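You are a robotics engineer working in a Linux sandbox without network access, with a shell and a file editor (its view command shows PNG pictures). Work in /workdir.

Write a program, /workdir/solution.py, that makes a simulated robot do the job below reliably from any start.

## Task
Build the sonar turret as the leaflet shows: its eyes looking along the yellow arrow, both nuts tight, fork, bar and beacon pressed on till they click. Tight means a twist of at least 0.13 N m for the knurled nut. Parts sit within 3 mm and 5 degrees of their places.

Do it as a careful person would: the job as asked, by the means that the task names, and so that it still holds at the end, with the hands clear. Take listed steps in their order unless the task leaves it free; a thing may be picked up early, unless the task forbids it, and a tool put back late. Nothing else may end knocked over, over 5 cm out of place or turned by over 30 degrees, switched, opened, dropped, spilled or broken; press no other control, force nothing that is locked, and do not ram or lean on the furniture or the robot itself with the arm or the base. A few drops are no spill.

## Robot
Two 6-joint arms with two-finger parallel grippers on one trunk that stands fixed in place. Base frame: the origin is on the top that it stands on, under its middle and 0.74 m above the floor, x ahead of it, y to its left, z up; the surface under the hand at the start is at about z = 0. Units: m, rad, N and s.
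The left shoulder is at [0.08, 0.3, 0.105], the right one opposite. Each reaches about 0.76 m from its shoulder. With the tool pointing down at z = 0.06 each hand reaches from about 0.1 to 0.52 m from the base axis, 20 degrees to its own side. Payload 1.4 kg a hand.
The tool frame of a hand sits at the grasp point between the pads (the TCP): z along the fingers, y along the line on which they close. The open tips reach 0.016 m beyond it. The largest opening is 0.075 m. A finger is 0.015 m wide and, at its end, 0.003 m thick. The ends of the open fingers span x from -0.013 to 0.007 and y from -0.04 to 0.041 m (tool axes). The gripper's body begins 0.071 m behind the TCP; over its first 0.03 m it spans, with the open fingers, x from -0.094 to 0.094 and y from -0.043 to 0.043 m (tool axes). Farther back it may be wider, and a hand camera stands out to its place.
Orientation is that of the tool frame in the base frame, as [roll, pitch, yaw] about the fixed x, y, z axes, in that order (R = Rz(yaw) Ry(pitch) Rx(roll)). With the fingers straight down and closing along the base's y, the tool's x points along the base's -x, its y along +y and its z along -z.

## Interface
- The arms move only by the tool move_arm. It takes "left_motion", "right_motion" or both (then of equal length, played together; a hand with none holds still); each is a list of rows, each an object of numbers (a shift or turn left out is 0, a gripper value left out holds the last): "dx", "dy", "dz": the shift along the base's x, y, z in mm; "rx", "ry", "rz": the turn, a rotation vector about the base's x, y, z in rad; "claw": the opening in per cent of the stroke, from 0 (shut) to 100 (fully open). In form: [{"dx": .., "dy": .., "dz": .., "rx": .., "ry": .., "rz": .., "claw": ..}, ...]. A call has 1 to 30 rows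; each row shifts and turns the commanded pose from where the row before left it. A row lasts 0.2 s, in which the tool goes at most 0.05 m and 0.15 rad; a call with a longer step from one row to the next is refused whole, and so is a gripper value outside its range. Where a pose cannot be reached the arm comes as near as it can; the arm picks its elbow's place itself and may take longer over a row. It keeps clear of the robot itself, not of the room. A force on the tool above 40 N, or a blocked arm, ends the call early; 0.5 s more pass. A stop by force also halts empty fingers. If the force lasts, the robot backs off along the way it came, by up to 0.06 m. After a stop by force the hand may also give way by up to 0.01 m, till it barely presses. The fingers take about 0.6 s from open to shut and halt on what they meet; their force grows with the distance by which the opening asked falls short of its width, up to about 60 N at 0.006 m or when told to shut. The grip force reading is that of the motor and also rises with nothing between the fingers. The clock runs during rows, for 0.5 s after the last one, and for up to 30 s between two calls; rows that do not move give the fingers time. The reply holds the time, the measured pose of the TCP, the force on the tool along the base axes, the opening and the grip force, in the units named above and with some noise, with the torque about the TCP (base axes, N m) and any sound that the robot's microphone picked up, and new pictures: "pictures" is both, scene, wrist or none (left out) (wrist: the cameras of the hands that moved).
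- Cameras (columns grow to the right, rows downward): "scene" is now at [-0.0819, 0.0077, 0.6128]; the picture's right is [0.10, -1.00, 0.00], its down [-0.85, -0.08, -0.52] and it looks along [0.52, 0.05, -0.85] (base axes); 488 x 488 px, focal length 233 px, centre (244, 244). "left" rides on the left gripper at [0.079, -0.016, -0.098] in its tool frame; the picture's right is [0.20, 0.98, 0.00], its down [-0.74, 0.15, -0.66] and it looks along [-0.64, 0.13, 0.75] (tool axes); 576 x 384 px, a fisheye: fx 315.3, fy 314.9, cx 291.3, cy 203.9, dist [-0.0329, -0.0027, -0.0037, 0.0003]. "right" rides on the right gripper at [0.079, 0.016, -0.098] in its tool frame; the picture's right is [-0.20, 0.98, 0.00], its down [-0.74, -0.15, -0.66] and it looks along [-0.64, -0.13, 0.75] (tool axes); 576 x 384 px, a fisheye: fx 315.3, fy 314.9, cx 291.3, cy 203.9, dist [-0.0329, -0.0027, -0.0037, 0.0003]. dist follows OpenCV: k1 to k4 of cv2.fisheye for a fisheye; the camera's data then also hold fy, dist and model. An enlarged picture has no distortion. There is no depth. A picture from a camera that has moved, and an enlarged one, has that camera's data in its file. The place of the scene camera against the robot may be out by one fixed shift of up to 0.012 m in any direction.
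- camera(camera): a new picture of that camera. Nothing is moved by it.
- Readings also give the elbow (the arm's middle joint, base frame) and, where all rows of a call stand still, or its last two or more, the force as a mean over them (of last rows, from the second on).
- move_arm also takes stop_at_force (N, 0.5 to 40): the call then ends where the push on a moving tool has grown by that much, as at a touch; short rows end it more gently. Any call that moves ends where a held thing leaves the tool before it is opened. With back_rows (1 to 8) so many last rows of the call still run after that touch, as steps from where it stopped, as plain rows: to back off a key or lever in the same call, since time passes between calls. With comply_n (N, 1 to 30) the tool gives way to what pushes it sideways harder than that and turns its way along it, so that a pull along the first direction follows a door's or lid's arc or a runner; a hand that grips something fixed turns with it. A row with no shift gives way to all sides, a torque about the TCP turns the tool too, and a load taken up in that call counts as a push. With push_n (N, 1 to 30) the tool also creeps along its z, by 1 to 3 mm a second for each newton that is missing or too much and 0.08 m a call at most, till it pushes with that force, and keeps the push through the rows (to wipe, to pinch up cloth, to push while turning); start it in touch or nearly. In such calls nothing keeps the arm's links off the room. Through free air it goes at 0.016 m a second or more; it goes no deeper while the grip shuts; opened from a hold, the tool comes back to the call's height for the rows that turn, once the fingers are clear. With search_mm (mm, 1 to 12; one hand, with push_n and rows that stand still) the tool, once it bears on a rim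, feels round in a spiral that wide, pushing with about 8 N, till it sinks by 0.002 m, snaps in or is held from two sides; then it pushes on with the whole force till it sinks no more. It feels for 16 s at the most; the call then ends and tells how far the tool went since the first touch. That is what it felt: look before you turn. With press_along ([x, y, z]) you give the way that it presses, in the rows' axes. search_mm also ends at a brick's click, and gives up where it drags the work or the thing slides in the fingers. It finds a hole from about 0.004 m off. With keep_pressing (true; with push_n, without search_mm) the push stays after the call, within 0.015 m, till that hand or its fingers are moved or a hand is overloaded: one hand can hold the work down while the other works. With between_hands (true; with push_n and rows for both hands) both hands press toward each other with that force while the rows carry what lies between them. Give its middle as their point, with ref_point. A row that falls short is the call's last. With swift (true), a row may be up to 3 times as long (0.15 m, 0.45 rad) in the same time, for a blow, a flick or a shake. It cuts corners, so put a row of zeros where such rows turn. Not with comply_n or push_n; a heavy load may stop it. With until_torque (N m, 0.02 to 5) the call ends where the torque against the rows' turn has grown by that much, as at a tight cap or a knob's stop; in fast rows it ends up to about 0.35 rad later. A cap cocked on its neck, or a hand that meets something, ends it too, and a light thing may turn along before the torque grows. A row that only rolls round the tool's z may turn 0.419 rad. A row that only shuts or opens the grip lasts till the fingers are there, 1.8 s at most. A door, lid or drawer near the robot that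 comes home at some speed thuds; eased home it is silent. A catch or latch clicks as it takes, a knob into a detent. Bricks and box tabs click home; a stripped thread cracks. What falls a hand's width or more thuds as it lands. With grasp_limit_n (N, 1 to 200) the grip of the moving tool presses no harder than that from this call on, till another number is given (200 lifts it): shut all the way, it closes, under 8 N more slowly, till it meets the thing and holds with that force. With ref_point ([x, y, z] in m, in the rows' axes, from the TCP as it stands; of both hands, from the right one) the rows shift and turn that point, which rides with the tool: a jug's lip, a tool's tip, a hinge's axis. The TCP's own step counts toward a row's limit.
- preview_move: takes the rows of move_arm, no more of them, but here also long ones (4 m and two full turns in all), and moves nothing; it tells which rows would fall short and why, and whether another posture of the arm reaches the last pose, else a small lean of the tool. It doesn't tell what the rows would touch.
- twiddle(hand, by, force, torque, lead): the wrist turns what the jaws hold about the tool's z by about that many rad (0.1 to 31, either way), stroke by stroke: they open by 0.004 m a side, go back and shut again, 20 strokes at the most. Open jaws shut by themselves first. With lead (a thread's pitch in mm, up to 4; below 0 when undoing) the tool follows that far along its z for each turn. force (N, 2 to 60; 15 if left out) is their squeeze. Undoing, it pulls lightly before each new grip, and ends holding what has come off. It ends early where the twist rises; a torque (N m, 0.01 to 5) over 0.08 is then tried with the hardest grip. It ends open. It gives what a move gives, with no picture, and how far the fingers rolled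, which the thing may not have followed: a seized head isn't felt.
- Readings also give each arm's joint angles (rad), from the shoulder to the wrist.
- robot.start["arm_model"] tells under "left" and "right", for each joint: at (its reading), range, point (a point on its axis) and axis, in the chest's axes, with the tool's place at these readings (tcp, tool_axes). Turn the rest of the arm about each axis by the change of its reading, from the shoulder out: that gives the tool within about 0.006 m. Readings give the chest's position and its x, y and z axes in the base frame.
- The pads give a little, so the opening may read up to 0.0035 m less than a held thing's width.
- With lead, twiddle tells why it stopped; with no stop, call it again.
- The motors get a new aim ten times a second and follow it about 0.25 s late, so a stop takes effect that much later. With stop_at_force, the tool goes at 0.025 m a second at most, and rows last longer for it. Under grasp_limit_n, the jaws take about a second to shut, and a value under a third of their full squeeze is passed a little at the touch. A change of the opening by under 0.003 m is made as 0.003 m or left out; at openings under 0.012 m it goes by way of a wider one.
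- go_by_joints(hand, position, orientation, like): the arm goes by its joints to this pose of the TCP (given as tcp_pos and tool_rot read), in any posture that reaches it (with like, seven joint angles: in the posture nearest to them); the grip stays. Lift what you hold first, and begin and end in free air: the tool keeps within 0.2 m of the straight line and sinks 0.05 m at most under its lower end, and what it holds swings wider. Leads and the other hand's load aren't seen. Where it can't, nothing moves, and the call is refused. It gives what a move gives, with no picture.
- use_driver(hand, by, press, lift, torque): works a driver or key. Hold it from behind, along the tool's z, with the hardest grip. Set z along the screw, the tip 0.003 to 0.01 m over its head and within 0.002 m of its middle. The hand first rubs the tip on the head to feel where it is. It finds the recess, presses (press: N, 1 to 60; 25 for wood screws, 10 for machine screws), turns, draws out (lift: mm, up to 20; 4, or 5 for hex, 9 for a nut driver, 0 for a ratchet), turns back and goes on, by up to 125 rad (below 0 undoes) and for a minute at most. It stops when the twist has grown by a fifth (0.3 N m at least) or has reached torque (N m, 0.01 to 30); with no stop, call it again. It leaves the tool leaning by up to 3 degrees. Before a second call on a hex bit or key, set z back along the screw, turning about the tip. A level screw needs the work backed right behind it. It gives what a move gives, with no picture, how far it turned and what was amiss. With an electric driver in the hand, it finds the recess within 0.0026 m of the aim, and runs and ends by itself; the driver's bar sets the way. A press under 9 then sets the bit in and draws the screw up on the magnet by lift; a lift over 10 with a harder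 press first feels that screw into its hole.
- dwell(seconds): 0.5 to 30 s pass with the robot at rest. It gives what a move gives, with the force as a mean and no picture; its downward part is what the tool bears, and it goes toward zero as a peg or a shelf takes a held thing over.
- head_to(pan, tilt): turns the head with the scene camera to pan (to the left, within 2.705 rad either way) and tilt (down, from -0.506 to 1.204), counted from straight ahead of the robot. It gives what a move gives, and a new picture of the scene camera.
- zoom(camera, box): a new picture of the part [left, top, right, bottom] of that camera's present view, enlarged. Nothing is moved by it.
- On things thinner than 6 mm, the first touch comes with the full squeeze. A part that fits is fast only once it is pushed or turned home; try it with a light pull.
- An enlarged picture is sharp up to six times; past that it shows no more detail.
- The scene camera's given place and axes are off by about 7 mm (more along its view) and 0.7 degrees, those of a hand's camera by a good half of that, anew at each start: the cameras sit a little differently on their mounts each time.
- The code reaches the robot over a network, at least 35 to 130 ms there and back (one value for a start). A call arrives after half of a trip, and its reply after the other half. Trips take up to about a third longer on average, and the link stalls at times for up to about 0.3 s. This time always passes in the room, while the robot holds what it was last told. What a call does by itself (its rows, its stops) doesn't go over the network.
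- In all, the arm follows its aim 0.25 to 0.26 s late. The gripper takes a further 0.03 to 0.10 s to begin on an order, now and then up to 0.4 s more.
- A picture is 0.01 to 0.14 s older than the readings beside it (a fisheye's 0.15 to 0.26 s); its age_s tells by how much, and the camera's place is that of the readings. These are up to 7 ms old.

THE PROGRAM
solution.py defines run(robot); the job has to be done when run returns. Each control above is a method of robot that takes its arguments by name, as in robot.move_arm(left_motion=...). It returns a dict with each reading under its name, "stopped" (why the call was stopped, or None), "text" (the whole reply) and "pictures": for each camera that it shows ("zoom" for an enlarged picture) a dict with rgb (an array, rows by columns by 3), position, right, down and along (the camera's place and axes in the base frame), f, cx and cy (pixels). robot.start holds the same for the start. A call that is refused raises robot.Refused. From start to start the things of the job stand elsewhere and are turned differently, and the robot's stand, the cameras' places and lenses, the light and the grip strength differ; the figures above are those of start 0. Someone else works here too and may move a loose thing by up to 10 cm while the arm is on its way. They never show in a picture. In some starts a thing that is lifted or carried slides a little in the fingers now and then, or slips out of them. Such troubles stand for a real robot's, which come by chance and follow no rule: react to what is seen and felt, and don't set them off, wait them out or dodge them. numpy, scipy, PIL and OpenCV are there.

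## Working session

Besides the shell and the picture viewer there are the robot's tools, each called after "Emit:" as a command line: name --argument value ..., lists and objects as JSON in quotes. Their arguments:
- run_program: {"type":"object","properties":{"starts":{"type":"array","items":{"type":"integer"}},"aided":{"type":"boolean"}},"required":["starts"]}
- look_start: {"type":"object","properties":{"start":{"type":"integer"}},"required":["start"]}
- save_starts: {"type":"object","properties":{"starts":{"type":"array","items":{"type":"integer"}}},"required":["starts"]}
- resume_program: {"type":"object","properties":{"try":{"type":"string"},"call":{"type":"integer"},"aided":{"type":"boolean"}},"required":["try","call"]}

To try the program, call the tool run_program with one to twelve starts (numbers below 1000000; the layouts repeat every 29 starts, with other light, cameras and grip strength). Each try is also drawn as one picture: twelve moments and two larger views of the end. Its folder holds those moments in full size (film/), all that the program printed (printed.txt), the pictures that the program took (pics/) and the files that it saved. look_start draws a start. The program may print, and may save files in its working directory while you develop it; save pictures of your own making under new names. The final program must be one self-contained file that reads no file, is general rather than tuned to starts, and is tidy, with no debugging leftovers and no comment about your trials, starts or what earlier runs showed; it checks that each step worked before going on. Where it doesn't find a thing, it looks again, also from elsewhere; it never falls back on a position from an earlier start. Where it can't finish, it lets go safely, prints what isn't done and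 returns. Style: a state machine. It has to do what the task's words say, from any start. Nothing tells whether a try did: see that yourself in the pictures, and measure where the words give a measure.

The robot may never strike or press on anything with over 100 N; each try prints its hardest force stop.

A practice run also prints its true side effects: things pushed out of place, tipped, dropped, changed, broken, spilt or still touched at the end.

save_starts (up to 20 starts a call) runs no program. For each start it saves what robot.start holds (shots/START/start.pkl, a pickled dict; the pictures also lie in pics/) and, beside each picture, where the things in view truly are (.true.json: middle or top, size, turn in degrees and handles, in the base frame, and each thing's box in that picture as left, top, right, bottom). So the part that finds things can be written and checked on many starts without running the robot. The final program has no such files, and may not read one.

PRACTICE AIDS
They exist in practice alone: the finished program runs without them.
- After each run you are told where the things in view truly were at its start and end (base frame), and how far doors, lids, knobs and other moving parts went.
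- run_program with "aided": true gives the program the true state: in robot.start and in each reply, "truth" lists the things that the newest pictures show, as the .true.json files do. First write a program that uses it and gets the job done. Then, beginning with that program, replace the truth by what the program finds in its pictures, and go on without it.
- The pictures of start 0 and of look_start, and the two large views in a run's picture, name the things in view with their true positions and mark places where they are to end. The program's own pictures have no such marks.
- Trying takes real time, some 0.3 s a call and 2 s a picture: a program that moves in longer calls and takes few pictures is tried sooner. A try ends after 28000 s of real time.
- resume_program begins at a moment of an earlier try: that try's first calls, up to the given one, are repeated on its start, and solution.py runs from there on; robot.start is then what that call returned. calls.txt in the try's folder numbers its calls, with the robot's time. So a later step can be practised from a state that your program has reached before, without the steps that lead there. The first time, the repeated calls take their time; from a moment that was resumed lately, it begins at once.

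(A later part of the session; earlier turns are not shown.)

```bash
cd /workdir; cat dev/pb_hands.py
```

```text
from pa_bench import *


# ---------------------------------------------------------------- the joints of the turret

Push = collections.namedtuple('Push', 'spot opening yaws')

# Ways to feel for an opening: amplitudes along x and y (mm) and about z (degrees), their periods (rows)
# and phases (turns), and the heights over the entry at which the search begins and ends (mm).
Sweep = collections.namedtuple('Sweep', 'amplitudes periods phases heights force')
CIRCLING = Sweep((5, 5, 0), (6, 6, 9), (0.25, 0, 0), (2, -4), 2)
WEAVING = Sweep((3, 5, 1), (13, 5, 8), (0, 0, 0), (0.5, -3.5), 1)
AIMS = ((0, 0), (0.8, 0), (-0.8, 0), (0, 0.8), (0, -0.8), (0.4, 0))


class Joint:
    """Where a part belongs: at the seat, in the frame of its base. Coming from above, it meets the base at
    the height entry and is let go at the height release. Marks are the parts by which the seat is seen."""

    def __init__(self, title, part, base, seat, entry, release, marks, fastening=None, push=None, sweep=CIRCLING):
        self.title, self.part, self.base, self.marks, self.grips = title, part, base, marks, GRIPS[part.name]
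        self.home = self.seat = shift(seat * MM)
        self.entry, self.release = entry * MM, release * MM
        self.fastening, self.push, self.sweep = fastening, push, sweep
        self.done, self.clicked, self.shunned = False, False, []

    @property
    def up(self):
        return self.base.pose[:3, 2]

    def place(self, height=0.0):
        return self.base.pose @ shift(height * Z) @ self.seat

    def tool(self, height, x=0.0, y=0.0, yaw=0.0):
        """The pose of the hand that holds the part over its seat, off by x, y (mm) and yaw (degrees)."""
        off = shift(at(x, y) * MM + height * Z) @ self.seat @ turn(yaw * DEG * Z)
        return self.base.pose @ off @ inv(self.part.local)

    def offset(self):
        """How far the part is from its seat, in the base's axes."""
        T = inv(self.base.pose) @ self.part.pose
        if self.part.kind.is_round:
            return np.r_[T[:3, 3] - self.seat[:3, 3], swing(Z, T[:3, 2])]
        return min((difference(T, seat) for seat in self.grips.variants(self.seat)), key=lambda e: norm(e[3:]))

    def within(self, height):
        """Whether the part stands straight over its seat, lower than the height."""
        e = self.offset()
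        return e[2] < height and norm(e[:2]) < 3 * MM and norm(e[3:]) < 6 * DEG


def leaflet(foot, servo, plate, first_nut, second_nut, fork, sensor, bar, beacon):
    """The joints in the order in which they are made."""
    along, across, any_way = (90, 270), (0, 180), range(0, 360, 30)
    nuts = [Joint(title, nut, foot, at(POCKET_X + s * STUD_SPAN, 0, 45), 11.2, 4.7, [foot, plate], 'screw')
            for title, nut, s in (('the first nut', first_nut, 1), ('the second nut', second_nut, -1))]
    return [Joint('the servo', servo, foot, at(POCKET_X, 0, 12.3), 19.7, 1, [foot],
                  push=Push(at(-7, 0, 36.6), 2, any_way)),
            Joint('the plate', plate, foot, at(POCKET_X, 0, 41), 15.2, 1, [servo, foot],
                  push=Push(at(0, 0, 4), 26, across)),
            *nuts,
            Joint('the fork', fork, foot, at(0, 0, 51.5), 6.9, 1, [foot, servo], 'snap',
                  Push(at(0, 0, 13.8), 10, along)),
            Joint('the sensor', sensor, fork, at(0, 0, 13.8), 28, 17, [servo, fork],
                  push=Push(at(0, 0, 27), 14, along), sweep=WEAVING),
            Joint('the bar', bar, fork, at(0, 0, 41.8), 5.6, 1, [sensor, fork], 'snap',
                  Push(at(0, 0, 8), 26, along)),
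            Joint('the beacon', beacon, bar, at(0, 0, 10.4), 5.6, 1, [fork, bar], 'snap',
                  Push(at(0, 0, 30.8), 2, any_way))]


# ---------------------------------------------------------------- what the hands do

NUT_GRIP, NUT_WIDTH, NUT_HEIGHT = 50, 19.5 * MM, 22 * MM
SNUG, TIGHT = 0.14, 0.22
PROOF = (-0.3, 0.0, 0.12, 0.24, 0.36, 0.48)


class Hands(Bench):
    def take(self, arm, part, tool, width):
        """From over a part, takes it with the tool at the pose, and lifts it."""
        hold, up = inv(part.pose) @ tool, way_up(tool)
        arm.glide(shifted(tool, up * 0.012), 2 * MM, 0.02, 2)
        if not self.look(arm, [part])[0]:
            raise Trouble(f'the {part.name} is no longer seen between the fingers')
        arm.glide(shifted(part.pose @ hold, up * 0.006), 1.5 * MM, 8 * MM, 1)
        if arm.glide(part.pose @ hold, 1 * MM, 8 * MM, 2) > 5 * MM:
            raise Trouble(f'the fingers do not get round the {part.name}')
        arm.shut(GRIPS[part.name].force, width)
        axes = np.kron(np.eye(2), arm.pose[:3, :3])
        part.attach(arm)
        part.loosen(axes @ spreads((0.7, 2, 0.7), (3, 3, 3)) @ axes.T)
        self.belief.measure(arm, part, arm.pose @ inv(hold), axes @ spreads((5, 0.4, 5), (1.5, 10, 1.5)) @ axes.T)
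        self.rise(arm, self.space(), 0.02)

    def let_go(self, arm, part, base, T, doubt):
        """Eases off, opens and rises; the part is then believed to be at T."""
        arm.press(arm.pose)
        part.put(base, T, doubt)
        arm.open(arm.width + 8 * MM)
        self.rise(arm, self.space(), 0.02)

    def set_down(self, arm, part, tool, resting):
        self.approach(arm, self.space(), tool, 0.02)
        arm.glide(shifted(tool, 7 * MM * Z), 2 * MM, 0.012, 1)
        arm.press(shifted(tool, -3 * MM * Z))
        self.let_go(arm, part, self.room, resting, spreads((4, 4, 1), (3, 3, 8)))

    def put_away(self, arm, part):
        """Lays a part down on a free spot as it hangs, and gives it up for lost."""
        space = self.space()
        low = apply(arm.pose, self.load(arm))[:, 2].min()
        spots = free_spots(space.terrain, part.shape.radius + 0.012, [arm], 4)
        tools = np.array([turn(yaw * Z, spot) @ shifted(arm.pose, spot + 4 * MM * Z - (*part.middle[:2], low))
                          for spot in spots for yaw in np.arange(-3, 4) * 30 * DEG]).reshape(-1, 4, 4)
        costs = space.costs(arm, tools, arm.width, GAP / 2) if len(tools) else [np.inf]
        if np.isinf(min(costs)):
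            raise Trouble(f'there is no place to lay the {part.name} down')
        self.set_down(arm, part, tools[np.argmin(costs)], tools[np.argmin(costs)] @ part.local)

    def shove(self, arm, part, start, end):
        """From over the start, brings the shut fingertips down behind a part and moves it along."""
        way = difference(end, start)[:3]
        arm.glide(shifted(start, way_up(start) * 0.015), 2 * MM, 0.02, 2)
        arm.glide(start, 1.5 * MM, 8 * MM, 2)
        part.put(self.room, shifted(part.pose, way - unit(way) * SHOVE_GAP / 2), spreads((6, 6, 1), (3, 3, 15)))
        arm.glide(end, pace=6 * MM, tries=1)
        arm.glide(shifted(end, -unit(way) * SHOVE_GAP / 2), tries=1)
        self.rise(arm, self.space(), 0.03)

    def inspect(self, arm, joint):
        """Looks at a part and its seat. Tells whether the part was seen."""
        view = self.picture(arm, [joint.part, joint.marks[-1]], 3 * MM)
        if not any([self.sight(arm, view, mark) for mark in joint.marks]):
            if not self.sight(arm, self.picture(arm, [self.foot], 0.02), self.foot, spreads(8, 6)):
                self.foot.parent = None
                raise Trouble('the foot is not where it was')
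        return self.sight(arm, view, joint.part)

    def wiggle(self, arm, joint, sweep, heights, aim=(0, 0), size=1.0, rows=27):
        """Sinks the held part from one height to another while it sways about the aim."""
        count = np.arange(rows)[:, None]
        fade = np.minimum(1, np.minimum((count + 1) / 2, (rows - 1 - count) / 3))
        sways = size * fade * sweep.amplitudes * np.sin(2 * np.pi * (count / sweep.periods + sweep.phases))
        poses = [joint.tool(height, *(sway + (*aim, 0))) for height, sway in zip(np.linspace(*heights, rows), sways)]
        arm.trace(poses, -sweep.force * np.linspace(0, 1, rows)[:, None] ** 2 * joint.up, joint.part.pose[:3, 3])

    def offer(self, arm, joint):
        """Feels the held part into its opening, and lowers it to where it is let go."""
        for aim in AIMS:
            arm.glide(joint.tool(joint.entry + 9 * MM), 2 * MM, 8 * MM, 1)
            if not self.inspect(arm, joint):
                raise Trouble(f'{joint.title} is not seen in the fingers')
            arm.glide(joint.tool(joint.entry + 4 * MM, *aim), 0.7 * MM, 8 * MM, 2)
            self.wiggle(arm, joint, joint.sweep, joint.entry + np.array(joint.sweep.heights) * MM, aim)
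            self.inspect(arm, joint)
            if joint.within(joint.entry - 2.5 * MM):
                for size in (0.3, 0.7):
                    if not joint.within(joint.release + 1.5 * MM):
                        self.wiggle(arm, joint, joint.sweep, (joint.offset()[2], joint.release), size=size, rows=12)
                if joint.within(joint.release + 3 * MM):
                    return
            arm.press(joint.tool(joint.entry + 9 * MM))
            arm.command = arm.read_pose
        raise Trouble(f'{joint.title} does not go in')

    def push(self, arm, joint, forces):
        """Presses a part toward its seat with the fingertips, harder and harder until it snaps.
        The wrist stands right over the spot, where it does not give way."""
        part, (spot, opening, yaws), space = joint.part, joint.push, self.space()
        tools = []
        for yaw, pitch in grid(yaws, range(-20, 21, 5)) * DEG:
            corner = FINGER[0, 1 if pitch > 0 else 2] if pitch and not part.kind.is_round else FINGER[0, 1:3].mean()
            R = rot(yaw * Z) @ DOWN @ rot(-pitch * Y)
            tools.append(pose(R, (spot - R @ at(corner, 0, FINGER[0, 0])) * MM))
        poses = part.pose @ np.array(tools)
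        costs = space.costs(arm, shifted(poses, 4 * MM * joint.up), opening * MM, 0, 0.015)
        for i in np.flatnonzero(np.isfinite(costs)):
            J = jacobian(arm.skeleton(arm.posture(poses[i])), apply(part.pose, spot * MM))
            costs[i] += 40 * norm(joint.up @ J[:3, 3:])
        if np.isinf(costs.min()):
            raise Trouble(f'{joint.title} cannot be pressed on')
        tool, snaps = tools[costs.argmin()], self.link.snaps
        self.approach(arm, space, part.pose @ tool, 0.015, opening * MM)
        if not self.inspect(arm, joint):
            raise Trouble(f'{joint.title} is not seen on its seat')
        target = part.pose @ tool
        arm.glide(shifted(target, 4 * MM * joint.up), 1 * MM, 0.01)
        try:
            for force in forces:
                arm.press(target, -force * joint.up, apply(part.pose, spot * MM), 5 * MM)
                if self.link.snaps > snaps:
                    break
                if norm(difference(arm.pose, target)[:3]) > 9 * MM:
                    raise Trouble(f'the fingers slid off {joint.title}')
        finally:
            joint.clicked = self.link.snaps > snaps
            arm.press(shifted(target, 3 * MM * joint.up), pace=0.01)
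        self.rise(arm, space, 0.02)

    def screw(self, arm, joint):
        """Turns a nut down stroke by stroke until it withstands the twist. Gives the twist (N m).
        Once it feels snug, a short stroke about the wrist's middle, where the twist reads best, proves it."""
        upright = joint.base.pose @ shift(joint.home[:3, 3] + NUT_HEIGHT * Z) @ pose(DOWN)
        spin, space = -arm.posture(upright)[5], self.space([joint.part])

        def tools(*angles, lift=0.0):
            axis = joint.base.pose @ shift(joint.home[:3, 3] + (NUT_HEIGHT + lift) * Z) @ pose(DOWN)
            return np.array([axis @ turn((spin + angle) * Z) @ shift(-1.1 * MM * X) for angle in angles])

        def twist(start, end, **options):
            poses = tools(*np.linspace(start, end, int(abs(end - start) / 0.13) + 2)[1:])
            reply = arm.trace(poses, [-2 * joint.up] * len(poses), joint.part.middle, **options)
            return reply[arm.side + '_ft_torque'] @ joint.up

        def runs_free():
            try:
                if twist(first, 0.0, until_torque=TIGHT) > SNUG:
                    return False
                twist(0.0, last, until_torque=TIGHT)
            except Trouble:
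                return False
            return True

        angles = np.arange(-18, 19) / 10
        blocked = angles[np.isinf(space.costs(arm, tools(*angles, lift=4 * MM), NUT_WIDTH, 4 * MM, 0.015))]
        first = max(blocked[blocked <= 0], default=-1.9) + 0.1
        last = min(blocked[blocked >= 0], default=1.9) - 0.1
        if first > PROOF[0] or last < PROOF[-1]:
            raise Trouble(f'there is no room to turn {joint.title}')
        self.approach(arm, self.space(), tools(first)[0], 0.015, NUT_WIDTH + 9 * MM)
        snug = False
        for _ in range(int(80 / (last - first))):
            if not self.inspect(arm, joint):
                raise Trouble(f'{joint.title} is not seen on its stud')
            arm.glide(tools(PROOF[0] if snug else first)[0], 1.2 * MM, 8 * MM, 2)
            arm.shut(NUT_GRIP, NUT_WIDTH)
            twists = [twist(start, end) for start, end in zip(PROOF, PROOF[1:])] if snug else [0.0]
            snug = not snug and not runs_free()
            arm.press(arm.pose)
            arm.open(NUT_WIDTH + 9 * MM)
            joint.part.loosen(spreads((0, 0, 0.7), 0))
            if max(twists) > TIGHT and np.median(twists) > SNUG:
                self.rise(arm, self.space(), 0.02)
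                return max(twists)
            now, start = -difference(arm.pose, tools(0)[0])[3:] @ joint.up, PROOF[0] if snug else first
            way_back = tools(*np.linspace(now, start, int(abs(now - start) / 0.14) + 2), lift=4 * MM)
            arm.trace(way_back, np.zeros((len(way_back), 3)), ORIGIN)
            arm.command = arm.read_pose
        raise Trouble(f'{joint.title} does not get tight')
```

```bash
cd /workdir; cat dev/pc_job.py
```

```text
from pb_hands import *


# ---------------------------------------------------------------- where the turret is built

def site_costs(bench, terrain, sites):
    """How awkward it is to build the turret with its foot at each of a stack of level poses."""
    back = np.array([inv(site) for site in sites])
    costs = (norm(sites[:, :2, 3] - apply(bench.stand.pose, bench.left.base)[:2]) - 0.27) ** 2 / 0.06 ** 2
    costs += (np.maximum(apply(inv(bench.board), sites[:, :3, 3])[:, 1] + 0.01, 0) / 0.04) ** 2
    from_tall = MM * cv2.distanceTransform((terrain.heights < 0.09).astype(np.uint8), cv2.DIST_L2, 5)
    costs += 20 * shortfall(from_tall[tuple(terrain.cells(sites[:, :3, 3]).T)], 0.19) ** 2
    for part in bench.parts[1:]:
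        if part.known:
            points = apply(back, apply(part.pose, part.shape.vertices[::5]))[..., :2]
            gap = norm(np.maximum(np.abs(points) - bench.foot.shape.high[:2], 0)).min(1)
            costs += 3 * shortfall(gap, 0.045) ** 2 + shortfall(norm(points).min(1), 0.13) ** 2
    return costs


def free_sites(bench, terrain):
    """Poses in which the foot would stand level and free."""
    base = apply(bench.stand.pose, bench.left.base) * (1, 1, 0)
    sites = np.array([pose(rot(yaw * DEG * Z), base + rot(bearing * DEG * Z) @ X * reach * MM) for reach, bearing, yaw
                      in grid(range(215, 330, 12), np.arange(-90, 50, 2.5), range(0, 180, 15))])
    cells = terrain.cells(apply(sites, grid(np.linspace(-68, 68, 15), np.linspace(-40, 40, 9), (0,)) * MM))
    highest, lowest = (t.heights[cells[..., 0], cells[..., 1]] for t in (terrain.widened(9), terrain))
    free = (highest.max(1) - lowest.min(1) < MM) & (highest.max(1) < BOARD_TOP + MM)
    sites[:, 2, 3] = lowest.min(1) - bench.foot.shape.low[2]
    return sites[free & terrain.usable[cells[..., 0], cells[..., 1]].all(1)]


# ---------------------------------------------------------------- the state machine

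MOST_MISHAPS, MOST_PICKS = 8, 14
ASIDE = ((0, 0), (0.05, 0), (0.03, 0.07), (0.03, -0.07), (-0.07, 0))


class Job(Hands):
    """Each state is a method that does one step and gives the next state, or None at the end."""

    def __init__(self, robot):
        super().__init__(robot)
        self.joints = leaflet(*self.parts)
        self.arm, self.calibrated, self.plan = self.left, [], None
        self.site_tries, self.picks, self.mishaps, self.searched = 0, 0, 0, False

    def run(self):
        state = self.wake
        while state:
            try:
                state = state()
            except Trouble as trouble:
                print(f'{state.__name__}: {trouble}')
                self.mishaps += 1
                if state == self.give_up or self.board is None:
                    break
                state = self.recover if self.mishaps <= MOST_MISHAPS else self.give_up
        undone = [joint.title for joint in self.joints if not joint.done]
        print('Not done: ' + ', '.join(undone) + '.' if undone else 'The turret is built.')

    @property
    def joint(self):
        return next((joint for joint in self.joints if not joint.done), None)

    @property
    def held(self):
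        return next((part for part in self.parts if part.parent in self.arms), None)

    def use(self, arm, mark):
        """Changes over to an arm; before its first work it is measured against the mark."""
        if arm is not self.arm:
            self.park(self.arm)
            self.arm = arm
        if arm not in self.calibrated:
            if not self.calibrate(arm, mark):
                mark.parent = None
                raise Trouble(f'the {arm.side} hand does not see the {mark.name}')
            self.calibrated.append(arm)

    def wake(self):
        """Takes the arms out of the view and finds the board and the parts."""
        for arm in self.arms:
            arm.follow([DRAWN_BACK, PARKED])
        self.survey(self.aim_head())
        return self.choose

    def choose(self):
        joint = self.joint
        if not joint:
            return self.finish
        if not self.foot.known:
            return self.search
        if not self.calibrated:
            return self.measure
        if self.held:
            return self.put_back if self.held is self.foot else self.deliver
        if joint.part.parent is joint.base:
            return self.fasten
        if not joint.part.known or not (self.searched or all(part.known for part in self.parts)):
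            return self.search
        return self.settle if joint is self.joints[0] and self.site_tries < 3 else self.fetch

    def measure(self):
        """Measures the left arm against the foot, and again if the foot was moved meanwhile."""
        before = self.foot.pose
        self.use(self.left, self.foot)
        self.park(self.left)
        view = self.overview()
        if colour_agreement(self.foot.kind, view, before, self.bodies([self.foot])) < 0.6:
            self.foot.parent, self.calibrated = None, []
            self.stand.loosen(spreads((25, 25, 0), (0, 0, 1)))
            raise Trouble('the foot was moved')
        return self.choose

    def visit(self, spot):
        """Takes a hand's camera to where it sees the spot. Tells whether it did."""
        space = self.space()
        for arm in [self.arm] if self.held else self.arms:
            costs, postures = self.vantages(arm, space, spot, 0.11, ASIDE)
            if len(costs):
                self.park(self.arms[arm is self.left])
                self.arm = arm
                self.travel(arm, space, postures[costs.argmin()])
                return True
        return False

    def search(self):
        """Looks for lost parts from above, then with the hands from near, starting where they were last."""
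        sought = self.joint.part if self.foot.known else self.foot
        last = (sought if norm(sought.pose[:3, 3]) else self.foot).middle
        self.park(self.arm)
        self.survey(self.overview())
        spots = apply(self.board, grid(np.linspace(-0.33, 0.33, 7), np.linspace(-0.27, 0.1, 4), (0.015,)))
        for spot in sorted([*spots, at(*last[:2], 0.015)], key=lambda spot: norm(spot - last)):
            lost = [part for part in self.parts if not part.parent]
            if not lost or self.searched and sought.known:
                break
            if self.visit(spot):
                self.look_round(self.arm, lost, spot)
        self.searched = True
        if not sought.known:
            self.mishaps += 2
            raise Trouble(f'the {sought.name} is nowhere to be seen')
        return self.choose

    def settle(self):
        """Moves the foot if it stands askew, too near to other parts or out of easy reach."""
        foot, grips, arm, space = self.foot, GRIPS['foot'], self.left, self.space([self.foot])
        self.site_tries += 1
        staying = site_costs(self, space.terrain, foot.pose[None])[0] + 10 * (foot.pose[2, 2] < np.cos(3 * DEG))
        sites = free_sites(self, space.terrain)
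        costs = site_costs(self, space.terrain, sites) if len(sites) else []
        taking, tools = grips.rate(space, arm, foot.pose)
        options = [(staying + taking.min() * 2 - 1.5, None, None)]
        for i, half_turn in itertools.product(np.argsort(costs)[:12], (0, np.pi)):
            site = sites[i] @ turn(half_turn * Z)
            total = costs[i] + taking + grips.table[2] + grips.rate(space, arm, site, GAP / 2)[0]
            options.append((total.min(), np.unravel_index(total.argmin(), total.shape), site))
        _, grip, site = min(options, key=lambda option: option[0])
        if site is None:
            self.site_tries = 3
            return self.choose
        self.use(arm, foot)
        if self.pick(arm, foot, grip, tools[grip]):
            self.look(arm, [foot])
            self.set_down(arm, foot, site @ inv(foot.local), site)
            self.identify(arm, foot)
        return self.choose

    def pick(self, arm, part, grip, tool):
        """Takes a part with the grip, unless it turns out to lie otherwise. Tells whether it did."""
        grips = GRIPS[part.name]
        width = grips.table[1][grip]
        self.approach(arm, self.space(), tool, opening=width + 2 * GAP)
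        if not self.identify(arm, part):
            return False
        costs, tools = grips.rate(self.space([part]), arm, part.pose)
        moved = difference(tools[grip], tool)
        if np.isinf(costs[grip]) or norm(moved[:3]) > 0.02 or norm(moved[3:]) > 20 * DEG:
            return False
        self.take(arm, part, tools[grip], width)
        return True

    def fetch(self):
        """Picks the next part up, so that it gets to its seat with the fewest changes of grip."""
        joint, space = self.joint, self.space([self.joint.part])
        self.picks += 1
        if self.picks > MOST_PICKS:
            print(f'{joint.title} cannot be brought into a fit grip')
            return self.give_up
        placing = joint.grips.rate(space, self.left, joint.place(joint.release), GAP / 2)[0]
        self.plan = Plan(joint.grips, space, {self.left: placing, self.right: placing + np.inf},
                         joint.part.pose, joint.shunned)
        cost, arm, grip, tool = self.plan.best()
        if np.isinf(cost):
            return self.dislodge
        self.use(arm, joint.part)
        joint.shunned.append((arm, tool))
        if self.pick(arm, joint.part, grip, tool):
            joint.shunned.clear()
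        else:
            joint.shunned.pop()
        return self.choose

    def dislodge(self):
        """Looks from near at a part that no hand can take, and shoves it to where one can."""
        part = self.joint.part
        if self.visit(part.middle) and not self.confirm(self.arm, part):
            return self.choose
        middle = part.middle
        cost, arm, start, end = self.plan.shove(self.space(), part.pose)
        if np.isinf(cost):
            self.mishaps += 2
            raise Trouble(f'there is no way to take {self.joint.title}')
        self.use(arm, part)
        self.approach(arm, self.space(), start, opening=SHUT)
        if self.confirm(arm, part):
            self.shove(arm, part, *shifted(np.array([start, end]), (part.middle - middle) * (1, 1, 0)))
            self.identify(arm, part)
        return self.choose

    def deliver(self):
        """Carries the held part over its seat, or sets it down to be taken in a better grip."""
        joint, part, arm, space = self.joint, self.held, self.arm, self.space()
        if not self.look_in_hand(arm, part):
            return self.put_back
        seats = joint.grips.variants(joint.home)
        costs = space.costs(arm, joint.base.pose @ shifted(seats, joint.release * Z) @ inv(part.local),
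                            arm.width, GAP / 2) + (0 if arm is self.left else np.inf)
        if np.isinf(costs.min()) and not self.plan.stops:
            self.plan.add_stops()
        cost, tool, resting = self.plan.set_down(arm, part.local, arm.width)
        if np.isinf(min(cost, costs.min())):
            return self.put_back
        if cost < costs.min():
            self.set_down(arm, part, tool, resting)
            self.identify(arm, part)
            return self.choose
        joint.seat = seats[costs.argmin()]
        self.approach(arm, space, joint.tool(joint.entry + 0.012), 0.0)
        self.look(arm, joint.marks)
        return self.insert

    def put_back(self):
        part = self.held
        self.put_away(self.arm, part)
        self.identify(self.arm, part)
        return self.choose

    def insert(self):
        joint = self.joint
        self.offer(self.arm, joint)
        joint.seat, joint.clicked = joint.home, False
        resting = joint.place(joint.release if joint.fastening else 0.0)
        self.let_go(self.arm, joint.part, joint.base, resting, spreads((1, 1, 2 + joint.release / MM / 3), 2))
        return self.fasten

    def fasten(self):
        """Checks that the part sits in its place, and presses or screws it home."""
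        joint, arm = self.joint, self.arm
        if not self.inspect(arm, joint):
            joint.part.parent = None
            raise Trouble(f'{joint.title} did not stay on its seat')
        if not joint.within(joint.entry - 1.5 * MM) or abs(joint.offset()[5]) > 3.5 * DEG:
            joint.part.attach(self.room)
            raise Trouble(f'{joint.title} sits askew')
        if joint.fastening == 'screw':
            print(f'{joint.title} withstood {self.screw(arm, joint):.2f} N m')
            joint.part.loosen(spreads((0, 0, 2), 0))
            if not (self.inspect(arm, joint) and joint.within(1.5 * MM)):
                raise Trouble(f'{joint.title} is not down on the plate')
        elif joint.fastening == 'snap':
            if not joint.clicked:
                self.push(arm, joint, (9, 16, 21, 26, 31))
            if not joint.clicked:
                raise Trouble(f'{joint.title} did not click')
        elif not joint.within(2 * MM):
            self.push(arm, joint, (4, 8))
            joint.part.loosen(spreads((0, 0, 5), 1))
            if not (self.inspect(arm, joint) and joint.within(2.5 * MM)):
                raise Trouble(f'{joint.title} does not go down')
        axes = np.kron(np.eye(2), joint.base.pose[:3, :3])
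        joint.part.put(joint.base, joint.place(), axes @ spreads((0.5, 0.5, 0.3), (0.4, 0.4, 1.5)) @ axes.T)
        self.inspect(arm, joint)
        joint.done, self.picks, self.mishaps = True, 0, 0
        return self.choose

    def recover(self):
        """Gets the hand clear after a mishap, keeping what it still holds."""
        arm, part = self.arm, self.held
        arm.play([{}] * 2)
        if part and arm.width < 8 * MM:
            part.attach(self.room)
            part.parent = None
        if arm.gripping and not self.held:
            arm.open(arm.width + 10 * MM)
        self.rise(arm, self.space(), 0.02)
        return self.choose

    def give_up(self):
        if self.held:
            self.put_away(self.arm, self.held)
        return self.finish

    def finish(self):
        self.park(self.arm)


def run(robot):
    Job(robot).run()
```

```bash
cd /workdir; cat dev/pa_bench.py
```

```text
from p9_plan import *


# ---------------------------------------------------------------- the workplace, and looking at it

NAMES = ('foot', 'servo', 'plate', 'nut', 'nut', 'fork', 'sensor', 'bar', 'beacon')
FOUND, CLEAR = 0.5, 0.66

# Round the board, as outlines and heights: the walls, the spools, the sloping leaflet and the heaped shirt.
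KEEP_OUT = [(grid(xs, ys, (0,)), height) for xs, ys, height in (
    ((-0.9, 0.9), (0.32, 0.6), 1.0), ((-0.9, -0.585), (-0.45, 0.6), 1.0), ((0.63, 0.9), (-0.45, 0.6), 1.0),
    ((0.54, 0.65), (-0.45, 0.32), 0.15),
    *(((-0.212, 0.212), (0.135 + h / 2, 0.33), h + 0.01) for h in np.arange(0, 0.27, 0.01)))]
KEEP_OUT += [(at(-0.5, -0.015) + radius * circle(Z, 16), height) for radius, height in ((0.16, 0.07), (0.125, 0.135))]
WORK_AREA = (-0.36, 0.36), (-0.27, 0.17)


class Bench:
    def __init__(self, robot):
        self.link, self.belief = Link(robot), Belief()
        self.room = Frame(self.belief, None, np.eye(4), spreads(0, 0))
        self.stand = Frame(self.belief, self.room, np.eye(4), spreads((15, 15, 1), (0.2, 0.2, 0.8)))
        self.left, self.right = self.arms = [Arm(self.belief, self.stand, self.link, side) for side in BASES]
        self.parts = [Part(self.belief, name) for name in NAMES]
        self.foot = self.parts[0]
        self.board = self.ground = self.overlook = None
        self.boxes = []

    def bodies(self, without=()):
        """What may hide a part."""
        bodies = [(part.shape, part.pose) for part in self.parts if part.known and part not in without]
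        return bodies + [(shape, shift(-1.5 * MM * Z) @ self.board) for shape in (BOARD, HOLDERS, RISERS)]

    def terrain(self, without=()):
        terrain = self.ground.copy()
        for base in BASES.values():
            terrain.block(apply(self.stand.pose, base + grid((-0.04, 0.04), (-0.102, 0.102), (0,))), 0.008)
            terrain.block(apply(self.stand.pose, base + 0.052 * circle(Z, 12)), 0.17)
        terrain.block(apply(self.stand.pose, 0.06 * circle(Z, 12)), 0.04)
        terrain.block(apply(self.stand.pose, 0.032 * circle(Z, 12)), 1.0)
        for part in self.parts:
            if part.known and part.parent not in self.arms and part not in without:
                terrain.stamp(part.shape, part.pose)
        return terrain

    def space(self, without=()):
        return Space(self.terrain(without))

    # -------- with the scene camera

    def aim_head(self):
        """Turns the head to the board and finds it. The board's level defines the room."""
        board = outline_board(View(self.link.robot.start['pictures']['scene']))[0]
        for pan in (0.0, 0.5, -0.5) if board is None else (np.arctan2(board[1, 3], board[0, 3] + 0.13), 0.0):
            view = View(self.link('head_to', pan=float(pan), tilt=1.0)['pictures']['scene'])
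            board, scale = outline_board(view)
            if board is None or not 0.85 < scale < 1.15:
                continue
            self.boxes = tile_boxes(view, apply(board, grid(*WORK_AREA, (0,))))
            view = self.overview()
            board, share = level_on_board(view)
            if share > 0.4:
                area = Terrain()
                area.block(apply(board, grid(*WORK_AREA, (0,))), 1)
                self.board, self.overlook, self.ground = board, view.T, Terrain(usable=area.heights > 0)
                for shape in (BOARD, HOLDERS, RISERS):
                    self.ground.stamp(shape, board)
                for outline, height in KEEP_OUT:
                    self.ground.block(apply(board, outline), height)
                return view
        raise Trouble('the parts board is not to be seen')

    def overview(self):
        tiles = [self.link('zoom', camera='scene', box=box)['pictures']['zoom'] for box in self.boxes]
        return View(stitch(tiles), self.overlook)

    def may_lie_at(self, point):
        x, y, _ = apply(inv(self.board), point)
        return abs(x) < 0.42 and -0.4 < y < (0.15 if abs(x) < 0.24 else 0.3)

    def find(self, view, parts, doubt, hidden=(), ground=None):
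        """Looks in a view for parts that are lost or may have moved. Gives those that it finds."""
        known = [(part.shape, part.pose) for part in self.parts if part.known and part not in parts]
        known += [(HOLDERS, self.board), *hidden]
        found = []
        for name, T, _ in detect(view, [part.name for part in parts], ground or self.ground, known, self.may_lie_at):
            middle = apply(T, SHAPES[name].centre)
            part = min((part for part in parts if part.name == name and part not in found),
                       key=lambda part: norm(part.middle - middle) if part.known else 0.02)
            if not part.known or norm(part.middle - middle) > 8 * MM:
                part.put(self.room, T, doubt)
            found.append(part)
        return found

    def survey(self, view):
        """Brings the places of the foot and of all loose parts up to date."""
        foot = self.foot
        if not foot.known or colour_agreement(foot.kind, view, foot.pose, self.bodies([foot])) < 0.45:
            self.find(view, [foot], spreads(1.5, 3))
        self.find(view, [part for part in self.parts[1:] if part.parent in (None, self.room)], spreads(2, 4))
        if lost := [part for part in self.parts[1:] if not part.parent]:
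            self.find(view, lost, spreads(4, 10), ground=self.terrain())

    # -------- with a hand's camera

    def match(self, arm, view, thing, extra=0.0, starts=None):
        """Fits a part or the fingers to a hand's view, near where they are believed to be."""
        view.T = arm.camera.pose
        others = self.bodies([thing]) + ([] if thing is arm.fingers else [(arm.fingers.shape, arm.pose)])
        doubt = self.belief.doubt(arm.camera, thing) + extra
        per_mm = view.f * MM / norm(thing.middle - view.T[:3, 3])
        reach = min(3 * np.sqrt(np.linalg.eigvalsh(doubt[:3, :3])[-1]) + MM, 0.05)
        blur = np.sqrt(np.linalg.eigvalsh(doubt[3:, 3:])[-1]) * thing.shape.radius
        first = int(np.clip(per_mm * (0.6 + blur / MM), 4, 14))
        reaches = [r for r in (first, 9, 6) if r <= first] + [4, 3, 2]
        ray = thing.middle - view.T[:3, 3]
        depths = int(40 * np.sqrt(ray @ doubt[:3, :3] @ ray) / (ray @ ray))
        best = Fit(thing.pose, 0.0, None, None)
        for way, start in itertools.product((reach, 1.5 * MM), [thing.pose] if starts is None else starts):
            if way < reach and best.share > CLEAR:
                break
            poses = [shifted(start, 0.06 * k * ray) for k in range(-depths, depths + 1)]
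            for _, T in slide(view, thing.shape, poses, others, way / MM * per_mm, max(1, round(per_mm / 2)))[:3]:
                result = fit(thing.shape, T, view, others, reaches, 4 * doubt + spreads(0.3, 0.5), start)
                best = max(best, result, key=lambda result: result.share)
        return best

    def accept(self, arm, thing, result):
        """Takes a fit into the belief. If it is far from what was believed, the thing has moved."""
        depth = (thing.middle - arm.camera.middle) * (0.002 + 0.15 * MM / thing.shape.radius)
        noise = result.noise + spreads(0.1, 0.25) + block_diag(np.outer(depth, depth), np.zeros((3, 3)))
        if thing is not arm.fingers and thing.kind.is_round:
            noise[3:, 3:] += np.outer(result.pose[:3, 2], result.pose[:3, 2])
        pivot = shift(thing.pivot)
        if thing is not arm.fingers:
            thing.loosen(spreads(0.1, 0.15))
        error = difference(result.pose @ pivot, thing.pose @ pivot) + result.rest
        surprise = error @ np.linalg.solve(self.belief.doubt(arm.camera, thing) + noise, error)
        if surprise > 12 and thing is not arm.fingers:
            all_round = 5 if surprise > 40 else 0.5
            thing.loosen(np.outer(error, error) * surprise / 12 + spreads(all_round, all_round))
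        self.belief.measure(arm.camera, thing, result.pose, noise, result.rest)

    def sight(self, arm, view, thing, extra=0.0):
        result = self.match(arm, view, thing, extra)
        if result.share > FOUND:
            self.accept(arm, thing, result)
        return result.share > FOUND

    def picture(self, arm, things, margin=6 * MM):
        margin += 2 * max(np.sqrt(np.diag(self.belief.doubt(arm.camera, thing))[:3].max()) for thing in things)
        return arm.camera.view(np.vstack([apply(thing.pose, thing.shape.vertices) for thing in things]), margin)

    def look(self, arm, things):
        """One picture of the things; tells for each whether it is where it is believed to be."""
        view = self.picture(arm, things)
        return [self.sight(arm, view, thing) for thing in things]

    def identify(self, arm, part):
        """Looks at a loose part, which may lie otherwise than believed. Tells whether it was found."""
        for widely in (False, True):
            if widely:
                part.parent = None
                if not self.look_round(arm, [part], part.middle):
                    return False
            view = self.picture(arm, [part], 10 * MM)
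            result = self.match(arm, view, part, spreads(1.5, 4), [part.pose @ twin for twin in part.kind.twins])
            if result.share > (FOUND if widely else CLEAR):
                if part.kind.turn_from(result.pose, part.pose) > 15 * DEG:
                    part.put(self.room, result.pose, spreads(4, 10))
                self.accept(arm, part, result)
                return True
        part.parent = None
        return False

    def confirm(self, arm, part):
        """Tells whether a loose part is seen to lie just as it was believed to."""
        T, middle = part.pose, part.middle
        return (self.identify(arm, part) and norm(part.middle - middle) < 5 * MM
                and part.kind.turn_from(part.pose, T) < 10 * DEG)

    def look_round(self, arm, parts, point):
        """Looks for lost parts in a wide picture round a point. Gives those that it finds."""
        view, fingers = arm.camera.view(point[None], 0.2), [(arm.fingers.shape, arm.pose)]
        return (self.find(view, parts, spreads((5, 5, 2), 8), fingers)
                or self.find(view, parts, spreads(5, 10), fingers, self.terrain()))

    def look_in_hand(self, arm, part):
        """Finds how a part sits in the fingers, where it may have slid or swung."""
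        if self.look(arm, [part])[0]:
            return True
        view = self.picture(arm, [part], 15 * MM)
        for angles in (range(-90, 91, 15), range(-8, 9, 4)):
            starts = [turn(angle * DEG * arm.pose[:3, 1], apply(arm.pose, 0.01 * Z)) @ part.pose for angle in angles]
            result = self.match(arm, view, part, spreads(3, 6), starts)
            if result.share > FOUND:
                part.put(arm, result.pose, spreads(2, 5))
        if result.share > CLEAR:
            self.accept(arm, part, result)
        return result.share > CLEAR

    def vantages(self, arm, space, point, distance, offsets=((0, 0),)):
        """Costs and postures from which a hand's camera sees the point, at offsets from the tool's axis."""
        attitudes = [rot(yaw * Z) @ rot(pitch * Y) @ DOWN
                     for yaw, pitch in grid(range(0, 360, 30), (15, 0, -20, -40)) * DEG]
        tools = np.array([pose(R, point - R @ (*offset, distance)) for offset in offsets for R in attitudes])
        costs = space.costs(arm, shifted(tools, -0.015 * Z), STROKE, 0.015)
        costs += 20 * np.repeat(norm(offsets), len(attitudes))
        sight_lines = point + (apply(tools, arm.camera.local[None, :3, 3]) - point) * np.linspace(0.2, 1, 12)[:, None]
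        usable = np.isfinite(costs) & (tools[:, 2, 3] > point[2] + 0.06)
        usable &= space.terrain.clearances(sight_lines).min(1) > 0
        return costs[usable], arm.posture(tools[usable])

    def load(self, arm, sweep=False):
        """Points of the fingertips, with sweep at any opening, and of what they hold, in the tool's frame."""
        held = [apply(part.local, part.shape.skin[::7]) for part in self.parts if part.parent is arm]
        widths = [arm.width] if held or not sweep else np.linspace(0, STROKE, 6)
        return np.vstack([*gripper_points(np.array([np.eye(4)] * len(widths)), TIPS[::5], widths, 0), *held])

    def rise(self, arm, space, least=0.0):
        """Goes up till it is clear of what is near."""
        arm.glide(space.hover(arm, arm.pose, self.load(arm, True), least), 3 * MM, 0.012, 1)

    def travel(self, arm, space, goal):
        self.rise(arm, space)
        arm.follow(space.path(arm, goal, self.load(arm)))
        for part in self.parts:
            if part.parent is arm:
                part.loosen(spreads(0.7, 1))

    def approach(self, arm, space, T, least=HOVER, opening=None):
        """Goes to a free place over a pose."""
        if opening is not None:
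            self.rise(arm, space, 0.0)
            arm.open(opening)
        self.travel(arm, space, arm.posture(space.hover(arm, T, self.load(arm), least)))

    def park(self, arm):
        if np.abs(arm.q - PARKED).max() > 0.2:
            self.travel(arm, self.space(), PARKED)

    def calibrate(self, arm, mark):
        """Finds where a hand's camera sits, from its fingers, and how the arm errs, from views of a part."""
        space, visited, sightings = self.space(), [], 0
        for distance, width in ((0.13, STROKE), (0.1, 0.035), (0.1, 0.06), (0.09, None), (0.12, None), (0.1, None)):
            costs, postures = self.vantages(arm, space, mark.middle, distance)
            if not len(costs) or sightings == 4:
                continue
            novelty = np.min([norm((postures - q) * (1, 1, 1, 2, 1, 1)) for q in visited] or [0], 0)
            self.travel(arm, space, postures[(costs - np.minimum(novelty, 1.5)).argmin()])
            visited.append(arm.q)
            if width:
                arm.open(width)
                tips = arm.fingers.shape.vertices[arm.fingers.shape.vertices[:, 2] > -0.01]
                self.sight(arm, arm.camera.view(apply(arm.pose, tips), 0.01), arm.fingers)
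            else:
                arm.move([{}])
            sightings += self.look(arm, [mark])[0]
        return sightings > 1


def tile_boxes(view, corners):
    """Boxes for enlarged pictures that together cover an area of the scene camera's view."""
    outline = cv2.convexHull(view.project(corners).astype(np.float32))
    side = view.size[0] * view.f / 1050
    low, high = np.maximum(outline.min((0, 1)), 0), np.minimum(outline.max((0, 1)), view.size)
    counts = np.minimum(np.ceil((high - low) / (side - 2)), (view.size - 2) // (side - 2)).astype(int)
    first = np.clip((low + high - counts * (side - 2)) / 2, 0, view.size - counts * (side - 2) - 2)
    boxes = []
    for corner in first + grid(*map(range, counts)) * (side - 2):
        square = cv2.convexHull((corner + side * grid((0, 1), (0, 1))).astype(np.float32))
        if cv2.intersectConvexConvex(outline, square)[0] > 30:
            boxes.append([*corner.tolist(), *(corner + side).tolist()])
    return boxes
```

```bash
cd /workdir; cat dev/p8_robot.py dev/p7_belief.py; cat lg.sh
```

```text
from p5_kin import *
from p7_belief import *


# ---------------------------------------------------------------- the robot's cameras and arms

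STROKE = 0.075
ROW_KEYS, ROW_UNITS = ('dx', 'dy', 'dz', 'rx', 'ry', 'rz'), np.repeat([MM, 1], 3)
DRAWN_BACK, PARKED = np.array([(0, -0.6, 0, 1.4, 0, 0), (0, -0.25, -1.05, 1.3, 0, 0)])

# Sections of a finger along the tool's z: z, front x, back x, inner y, outer y.
FINGER = np.array([(16, 7, -4.73, -0.18, 2.77), (-4.24, 5.89, -22.79, 0.28, 6.78), (-36, 6.59, -53.78, 2.8, 17.26),
                   (-49, 7, -97, 4, 26)])


class Trouble(Exception):
    """A step did not go as it should."""


@functools.lru_cache(8)
def finger_shape(width):
    solids = []
    for s in SIDES:
        corners = [[(x, s * (width / MM / 2 + y), z) for x, y in
                    ((front, inner), (front, outer), (back, inner), (back, inner + 1.5))]
                   for z, front, back, inner, outer in FINGER]
        solids += [Solid(a + b, 'black') for a, b in zip(corners, corners[1:])]
    return Shape(solids, floor=-24 * MM)


def read_tool(reply, side):
    return pose(Rotation.from_euler('xyz', reply[side + '_tool_rot']).as_matrix(), reply[side + '_tcp_pos'])


def straight_rows(step, pace=0.045):
    """Equal rows for a shift and a turn, each shifting by no more than the pace."""
    n = int(max(norm(step[:3]) / pace, norm(step[3:]) / 0.145)) + 1
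    return [dict(zip(ROW_KEYS, (step / ROW_UNITS / n).tolist()))] * n


def rows_through(poses):
    return [row for A, B in zip(poses, poses[1:]) for row in straight_rows(difference(B, A))]


class Link:
    """The line to the robot; keeps the arms' readings fresh and counts the snaps that are heard."""

    def __init__(self, robot):
        self.robot, self.arms, self.reply, self.snaps = robot, [], robot.start, 0

    def __call__(self, control, **arguments):
        try:
            self.reply = getattr(self.robot, control)(**arguments)
        except self.robot.Refused as refusal:
            raise Trouble(f'{control} was refused: {refusal}')
        self.snaps += any(sound in str(self.reply.get('heard')) for sound in ('snap', 'click'))
        for arm in self.arms if control != 'zoom' else ():
            arm.read(self.reply)
        return self.reply


class Fingers(Frame):
    name = 'fingers'

    @property
    def shape(self):
        return finger_shape(self.parent.width)


class HandCamera(Frame):
    def __init__(self, belief, arm, picture):
        super().__init__(belief, arm, inv(arm.read_pose) @ camera_pose(picture), spreads(3.5, 0.35))
        self.arm, self.bias = arm, 0.0
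        self.focal, self.centre = np.array([picture['f'], picture['fy']]), np.array([picture['cx'], picture['cy']])
        self.distortion, self.size = picture['dist'], np.array(picture['rgb'].shape[1::-1])

    def pixels(self, seen):
        """Of points in the camera's frame, in its fisheye picture."""
        angle = np.arctan2(norm(seen[..., :2]), seen[..., 2])[..., None]
        bent = angle * (1 + sum(k * angle ** (2 * i + 2) for i, k in enumerate(self.distortion)))
        return self.centre + self.focal * bent * unit(seen[..., :2])

    def view(self, points, margin):
        """An enlarged picture of the points, with a margin (m) round them."""
        seen = apply(inv(self.pose), points)
        pixels = np.clip(self.pixels(seen), 0, self.size)
        low, high = pixels.min(0), pixels.max(0)
        side = np.clip((high - low).max() + 2 * margin * self.focal[0] / norm(seen).min(), 160, self.size[1])
        corner = np.clip((low + high - side) / 2, 0, self.size - side)
        bounds = [*corner.tolist(), *(corner + side).tolist()]
        picture = self.arm.link('zoom', camera=self.arm.side, box=bounds)['pictures']['zoom']
        view = View(picture, self.pose, self.bias)
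        self.bias = view.bias
        return view


class Arm(Frame):
    """The frame is the tool's. Each joint is off its reading by a fixed amount, by play that
    changes as it moves, and by a flex that grows with its load's lever."""

    OFFSET = np.array([1.5, 1.5, 1.5, 1.5, 1.5, 3.5]) * DEG
    PLAY = np.array([0.15, 0.15, 0.15, 0.3, 0.3, 0.4]) * DEG
    FLEX, FLEX_SPREAD = np.full(6, 3 * DEG), np.full(6, 2 * DEG)
    WEIGHT_AT = np.array([-0.044, 0, -0.11])
    STIFFNESS = np.array([80, 80, 80, 10, 10, 10])

    def __init__(self, belief, stand, link, side):
        self.link, self.side, self.base = link, side, BASES[side]
        self.errors = np.array([np.zeros(6), np.zeros(6), self.FLEX])
        self.q = inverse(self.base, read_tool(link.reply, side))
        super().__init__(belief, stand, None, np.diag(np.square(np.r_[self.OFFSET, self.PLAY, self.FLEX_SPREAD])))
        self.read(link.reply)
        self.command, self.gripping, self.refused = self.read_pose, False, []
        link.arms.append(self)
        self.camera = HandCamera(belief, self, link.reply['pictures'][side])
        self.fingers = Fingers(belief, self, np.eye(4), spreads(0, 0), finger_shape(STROKE).centre)

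    def read(self, reply):
        self.read_pose, self.width = read_tool(reply, self.side), reply[self.side + '_grip_width']
        q = inverse(self.base, self.read_pose)
        q = np.where(np.isnan(q), self.q, q)
        travel = np.maximum(np.abs(q - self.q) - 0.001, 0)
        kept = np.exp(-(travel + 0.2 * travel.max()) / 0.1)
        play = np.arange(6, 12) + self.slots.start
        self.belief.P[play] *= kept[:, None]
        self.belief.P[:, play] *= kept
        self.belief.P[play, play] += (1 - kept ** 2) * self.PLAY ** 2
        self.errors[1] *= kept
        self.q, self.levers = q, self.levers_at(q)
        self.correct(np.zeros(18))

    def levers_at(self, q):
        frames = joint_frames(self.base, q)
        return -jacobian(frames, apply(frames[-1], self.WEIGHT_AT))[2]

    def bend(self, levers):
        return self.errors[0] + self.errors[1] + self.errors[2] * levers

    def correct(self, step):
        self.errors += step.reshape(3, 6)
        self.frames = joint_frames(self.base, self.q + self.bend(self.levers))
        self.local = self.frames[-1]

    def own_slope(self, point):
        J = jacobian(self.parent.pose @ self.frames, point)
        return np.c_[J, J, J * self.levers]

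    def posture(self, T):
        """The readings at which the tool truly has the pose, or each of a stack of poses."""
        q = inverse(self.base, inv(self.parent.pose) @ T)
        return q - self.bend(self.levers_at(q) if q.ndim == 1 else self.levers)

    def skeleton(self, q):
        """The joints' frames in the room at these readings."""
        return self.parent.pose @ joint_frames(self.base, q + self.bend(self.levers))

    def play(self, rows, **options):
        """Runs rows; gives the last reply."""
        for first in range(0, len(rows), 30):
            reply = self.link('move_arm', **{self.side + '_motion': rows[first:first + 30]}, **options)
            if reply['stopped'] or 'leant on' in reply['text']:
                self.command = self.read_pose
                raise Trouble(f"the {self.side} arm was stopped: {reply['stopped'] or 'it touched something'}")
            for row in rows[first:first + 30]:
                self.command = nudge(self.command, np.array([row.get(key, 0) for key in ROW_KEYS]) * ROW_UNITS)
        return reply

    def move(self, rows, **options):
        """Runs rows in free air. Where they end is what later presses are reckoned from."""
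        self.play(rows, **options)
        self.command = self.read_pose

    def follow(self, postures):
        """Goes by its joints through the postures, with a breath at each."""
        rows = []
        for a, b in zip([self.q] + postures, postures):
            poses = forward(self.base, np.linspace(a, b, 21))
            steps = np.array([difference(B, A) for A, B in zip(poses, poses[1:])])
            n = int(21 * max(norm(steps[:, :3]).max() / 0.045, norm(steps[:, 3:]).max() / 0.14)) + 1
            rows += rows_through(forward(self.base, np.linspace(a, b, n + 1))) + [{}]
        self.move(rows)
        if np.abs(self.q - postures[-1]).max() > 0.15:
            raise Trouble(f'the {self.side} arm fell short')

    def way_to(self, T):
        """The shift and turn, as read, that bring the tool truly to the pose."""
        q = self.posture(T)
        if leeway(q) < -0.01:
            raise Trouble(f"a pose is out of the {self.side} arm's reach")
        return difference(forward(self.base, q), self.read_pose)

    def glide(self, T, within=1.5 * MM, pace=15 * MM, tries=3):
        """Goes straight to the pose, and again by what it missed. Gives what it misses in the end."""
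        for left in range(tries, -1, -1):
            step = self.way_to(T)
            missed = max(norm(step[:3]), 0.04 * norm(step[3:]))
            if not left and missed > 4 * MM and 'would meet' in self.link.reply['text']:
                self.refused.append(self.posture(T))
            if missed < within or not left:
                return missed
            self.move(straight_rows(step, pace) + [{}])

    def strained(self, T, force, point):
        """The command under which the tool, at the pose, presses with a force (a vector) at a point."""
        q = self.posture(T)
        if leeway(q) < -0.01:
            raise Trouble(f"a pose is out of the {self.side} arm's reach")
        return forward(self.base, q + force @ jacobian(self.skeleton(q), point)[:3] / self.STIFFNESS)

    def press(self, T, force=ORIGIN, point=ORIGIN, pace=4 * MM):
        """Makes for the pose without minding what it misses, to press there with the force."""
        return self.play(straight_rows(difference(self.strained(T, force, point), self.command), pace) + [{}] * 2)

    def trace(self, poses, forces, point, **options):
        """Presses on its way through the poses, one a row."""
        commands = [self.strained(T, force, point) for T, force in zip(poses, forces)]
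        return self.play(rows_through([self.command] + commands) + [{}] * 2, **options)

    def open(self, width):
        if self.gripping or abs(width - self.width) > 1.5 * MM:
            self.gripping = False
            self.move([{'claw': 100 * min(width / STROKE, 1)}])

    def shut(self, force, width):
        """Grips a thing of the width."""
        self.gripping = True
        self.play([{'claw': 0}], grasp_limit_n=force)
        if not -4 * MM < self.width - width < 2.5 * MM:
            raise Trouble(f'the {self.side} fingers closed to {self.width / MM:.0f} mm, not {width / MM:.0f} mm')
from p6_find import *


# ---------------------------------------------------------------- what is believed about all poses

class Belief:
    """A Kalman filter over the errors of all frames: the arms, the cameras and the parts."""

    def __init__(self):
        self.frames, self.P = [], np.zeros((0, 0))

    def add(self, frame, covariance):
        self.frames.append(frame)
        self.P = block_diag(self.P, covariance)
        return slice(len(self.P) - len(covariance), len(self.P))

    def doubt(self, base, frame):
        """The covariance of a frame's pose against another's, in the room's axes."""
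        H = frame.slope(frame.middle) - base.slope(frame.middle)
        return H @ self.P @ H.T

    def measure(self, base, frame, T, noise, rest=0.0):
        """Takes in that the frame stands at T, nudged by rest, if base is where it is believed."""
        relative = inv(base.pose) @ T @ shift(frame.pivot)
        applied = np.zeros(len(self.P))
        for _ in range(3):
            H = frame.slope(frame.middle) - base.slope(frame.middle)
            gain = np.linalg.solve(H @ self.P @ H.T + noise, H @ self.P).T
            error = difference(base.pose @ relative, frame.pose @ shift(frame.pivot)) + rest
            step = gain @ (error + H @ applied) - applied
            applied += step
            for each in self.frames:
                each.correct(step[each.slots])
        kept = np.eye(len(self.P)) - gain @ H
        self.P = kept @ self.P @ kept.T + gain @ noise @ gain.T


class Frame:
    """An uncertain pose that rides on a parent frame. Its errors count in its own axes, about its pivot."""

    def __init__(self, belief, parent, local, covariance, pivot=ORIGIN):
        self.belief, self.parent, self.local, self.pivot = belief, parent, local, pivot
        self.slots = belief.add(self, covariance)

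    @property
    def pose(self):
        return self.parent.pose @ self.local if self.parent else self.local

    @property
    def known(self):
        return True

    @property
    def middle(self):
        return apply(self.pose, self.pivot)

    def own_slope(self, point):
        R = self.pose[:3, :3]
        return np.block([[R, np.cross(R.T, point - self.middle).T], [0 * R, R]])

    def slope(self, point):
        """How a point of the frame shifts, and the frame turns, with each of the belief's errors."""
        H = self.parent.slope(point) if self.parent else np.zeros((6, len(self.belief.P)))
        H[:, self.slots] += self.own_slope(point)
        return H

    def correct(self, step):
        self.local = self.local @ shift(step[:3]) @ turn(step[3:], self.pivot)

    def loosen(self, covariance):
        """Adds doubt, given in the room's axes."""
        back = self.own_slope(self.middle).T
        self.belief.P[self.slots, self.slots] += back @ covariance @ back.T

    def attach(self, parent):
        """Lets it ride on another frame from where it is."""
        before, T = self.slope(self.middle), self.pose
        self.parent, self.local = parent, inv(parent.pose) @ T
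        change = np.eye(len(self.belief.P))
        change[self.slots] += self.own_slope(self.middle).T @ (before - self.slope(self.middle))
        self.belief.P = change @ self.belief.P @ change.T

    def put(self, parent, T, covariance):
        """Forgets where it was."""
        self.parent, self.local = parent, inv(parent.pose) @ T
        self.belief.P[self.slots] = self.belief.P[:, self.slots] = 0
        self.loosen(covariance)


class Part(Frame):
    def __init__(self, belief, name):
        self.name, self.kind, self.shape = name, KINDS[name], SHAPES[name]
        super().__init__(belief, None, np.eye(4), spreads(0, 0), self.shape.centre)

    @property
    def known(self):
        return bool(self.parent) and self.parent.known
#!/bin/bash
# lg.sh [run] : compact log
d=$(ls -d /workdir/runs/${1:-*}* | tail -1); sed -e 's/ doubt.*//' -e 's/np.int64//g' -e 's/  */ /g' -e 's/\(\.[0-9][0-9]\)[0-9]*/\1/g' -e 's/\[ /[/g' $d/log.txt | cut -c1-${W:-170}
```

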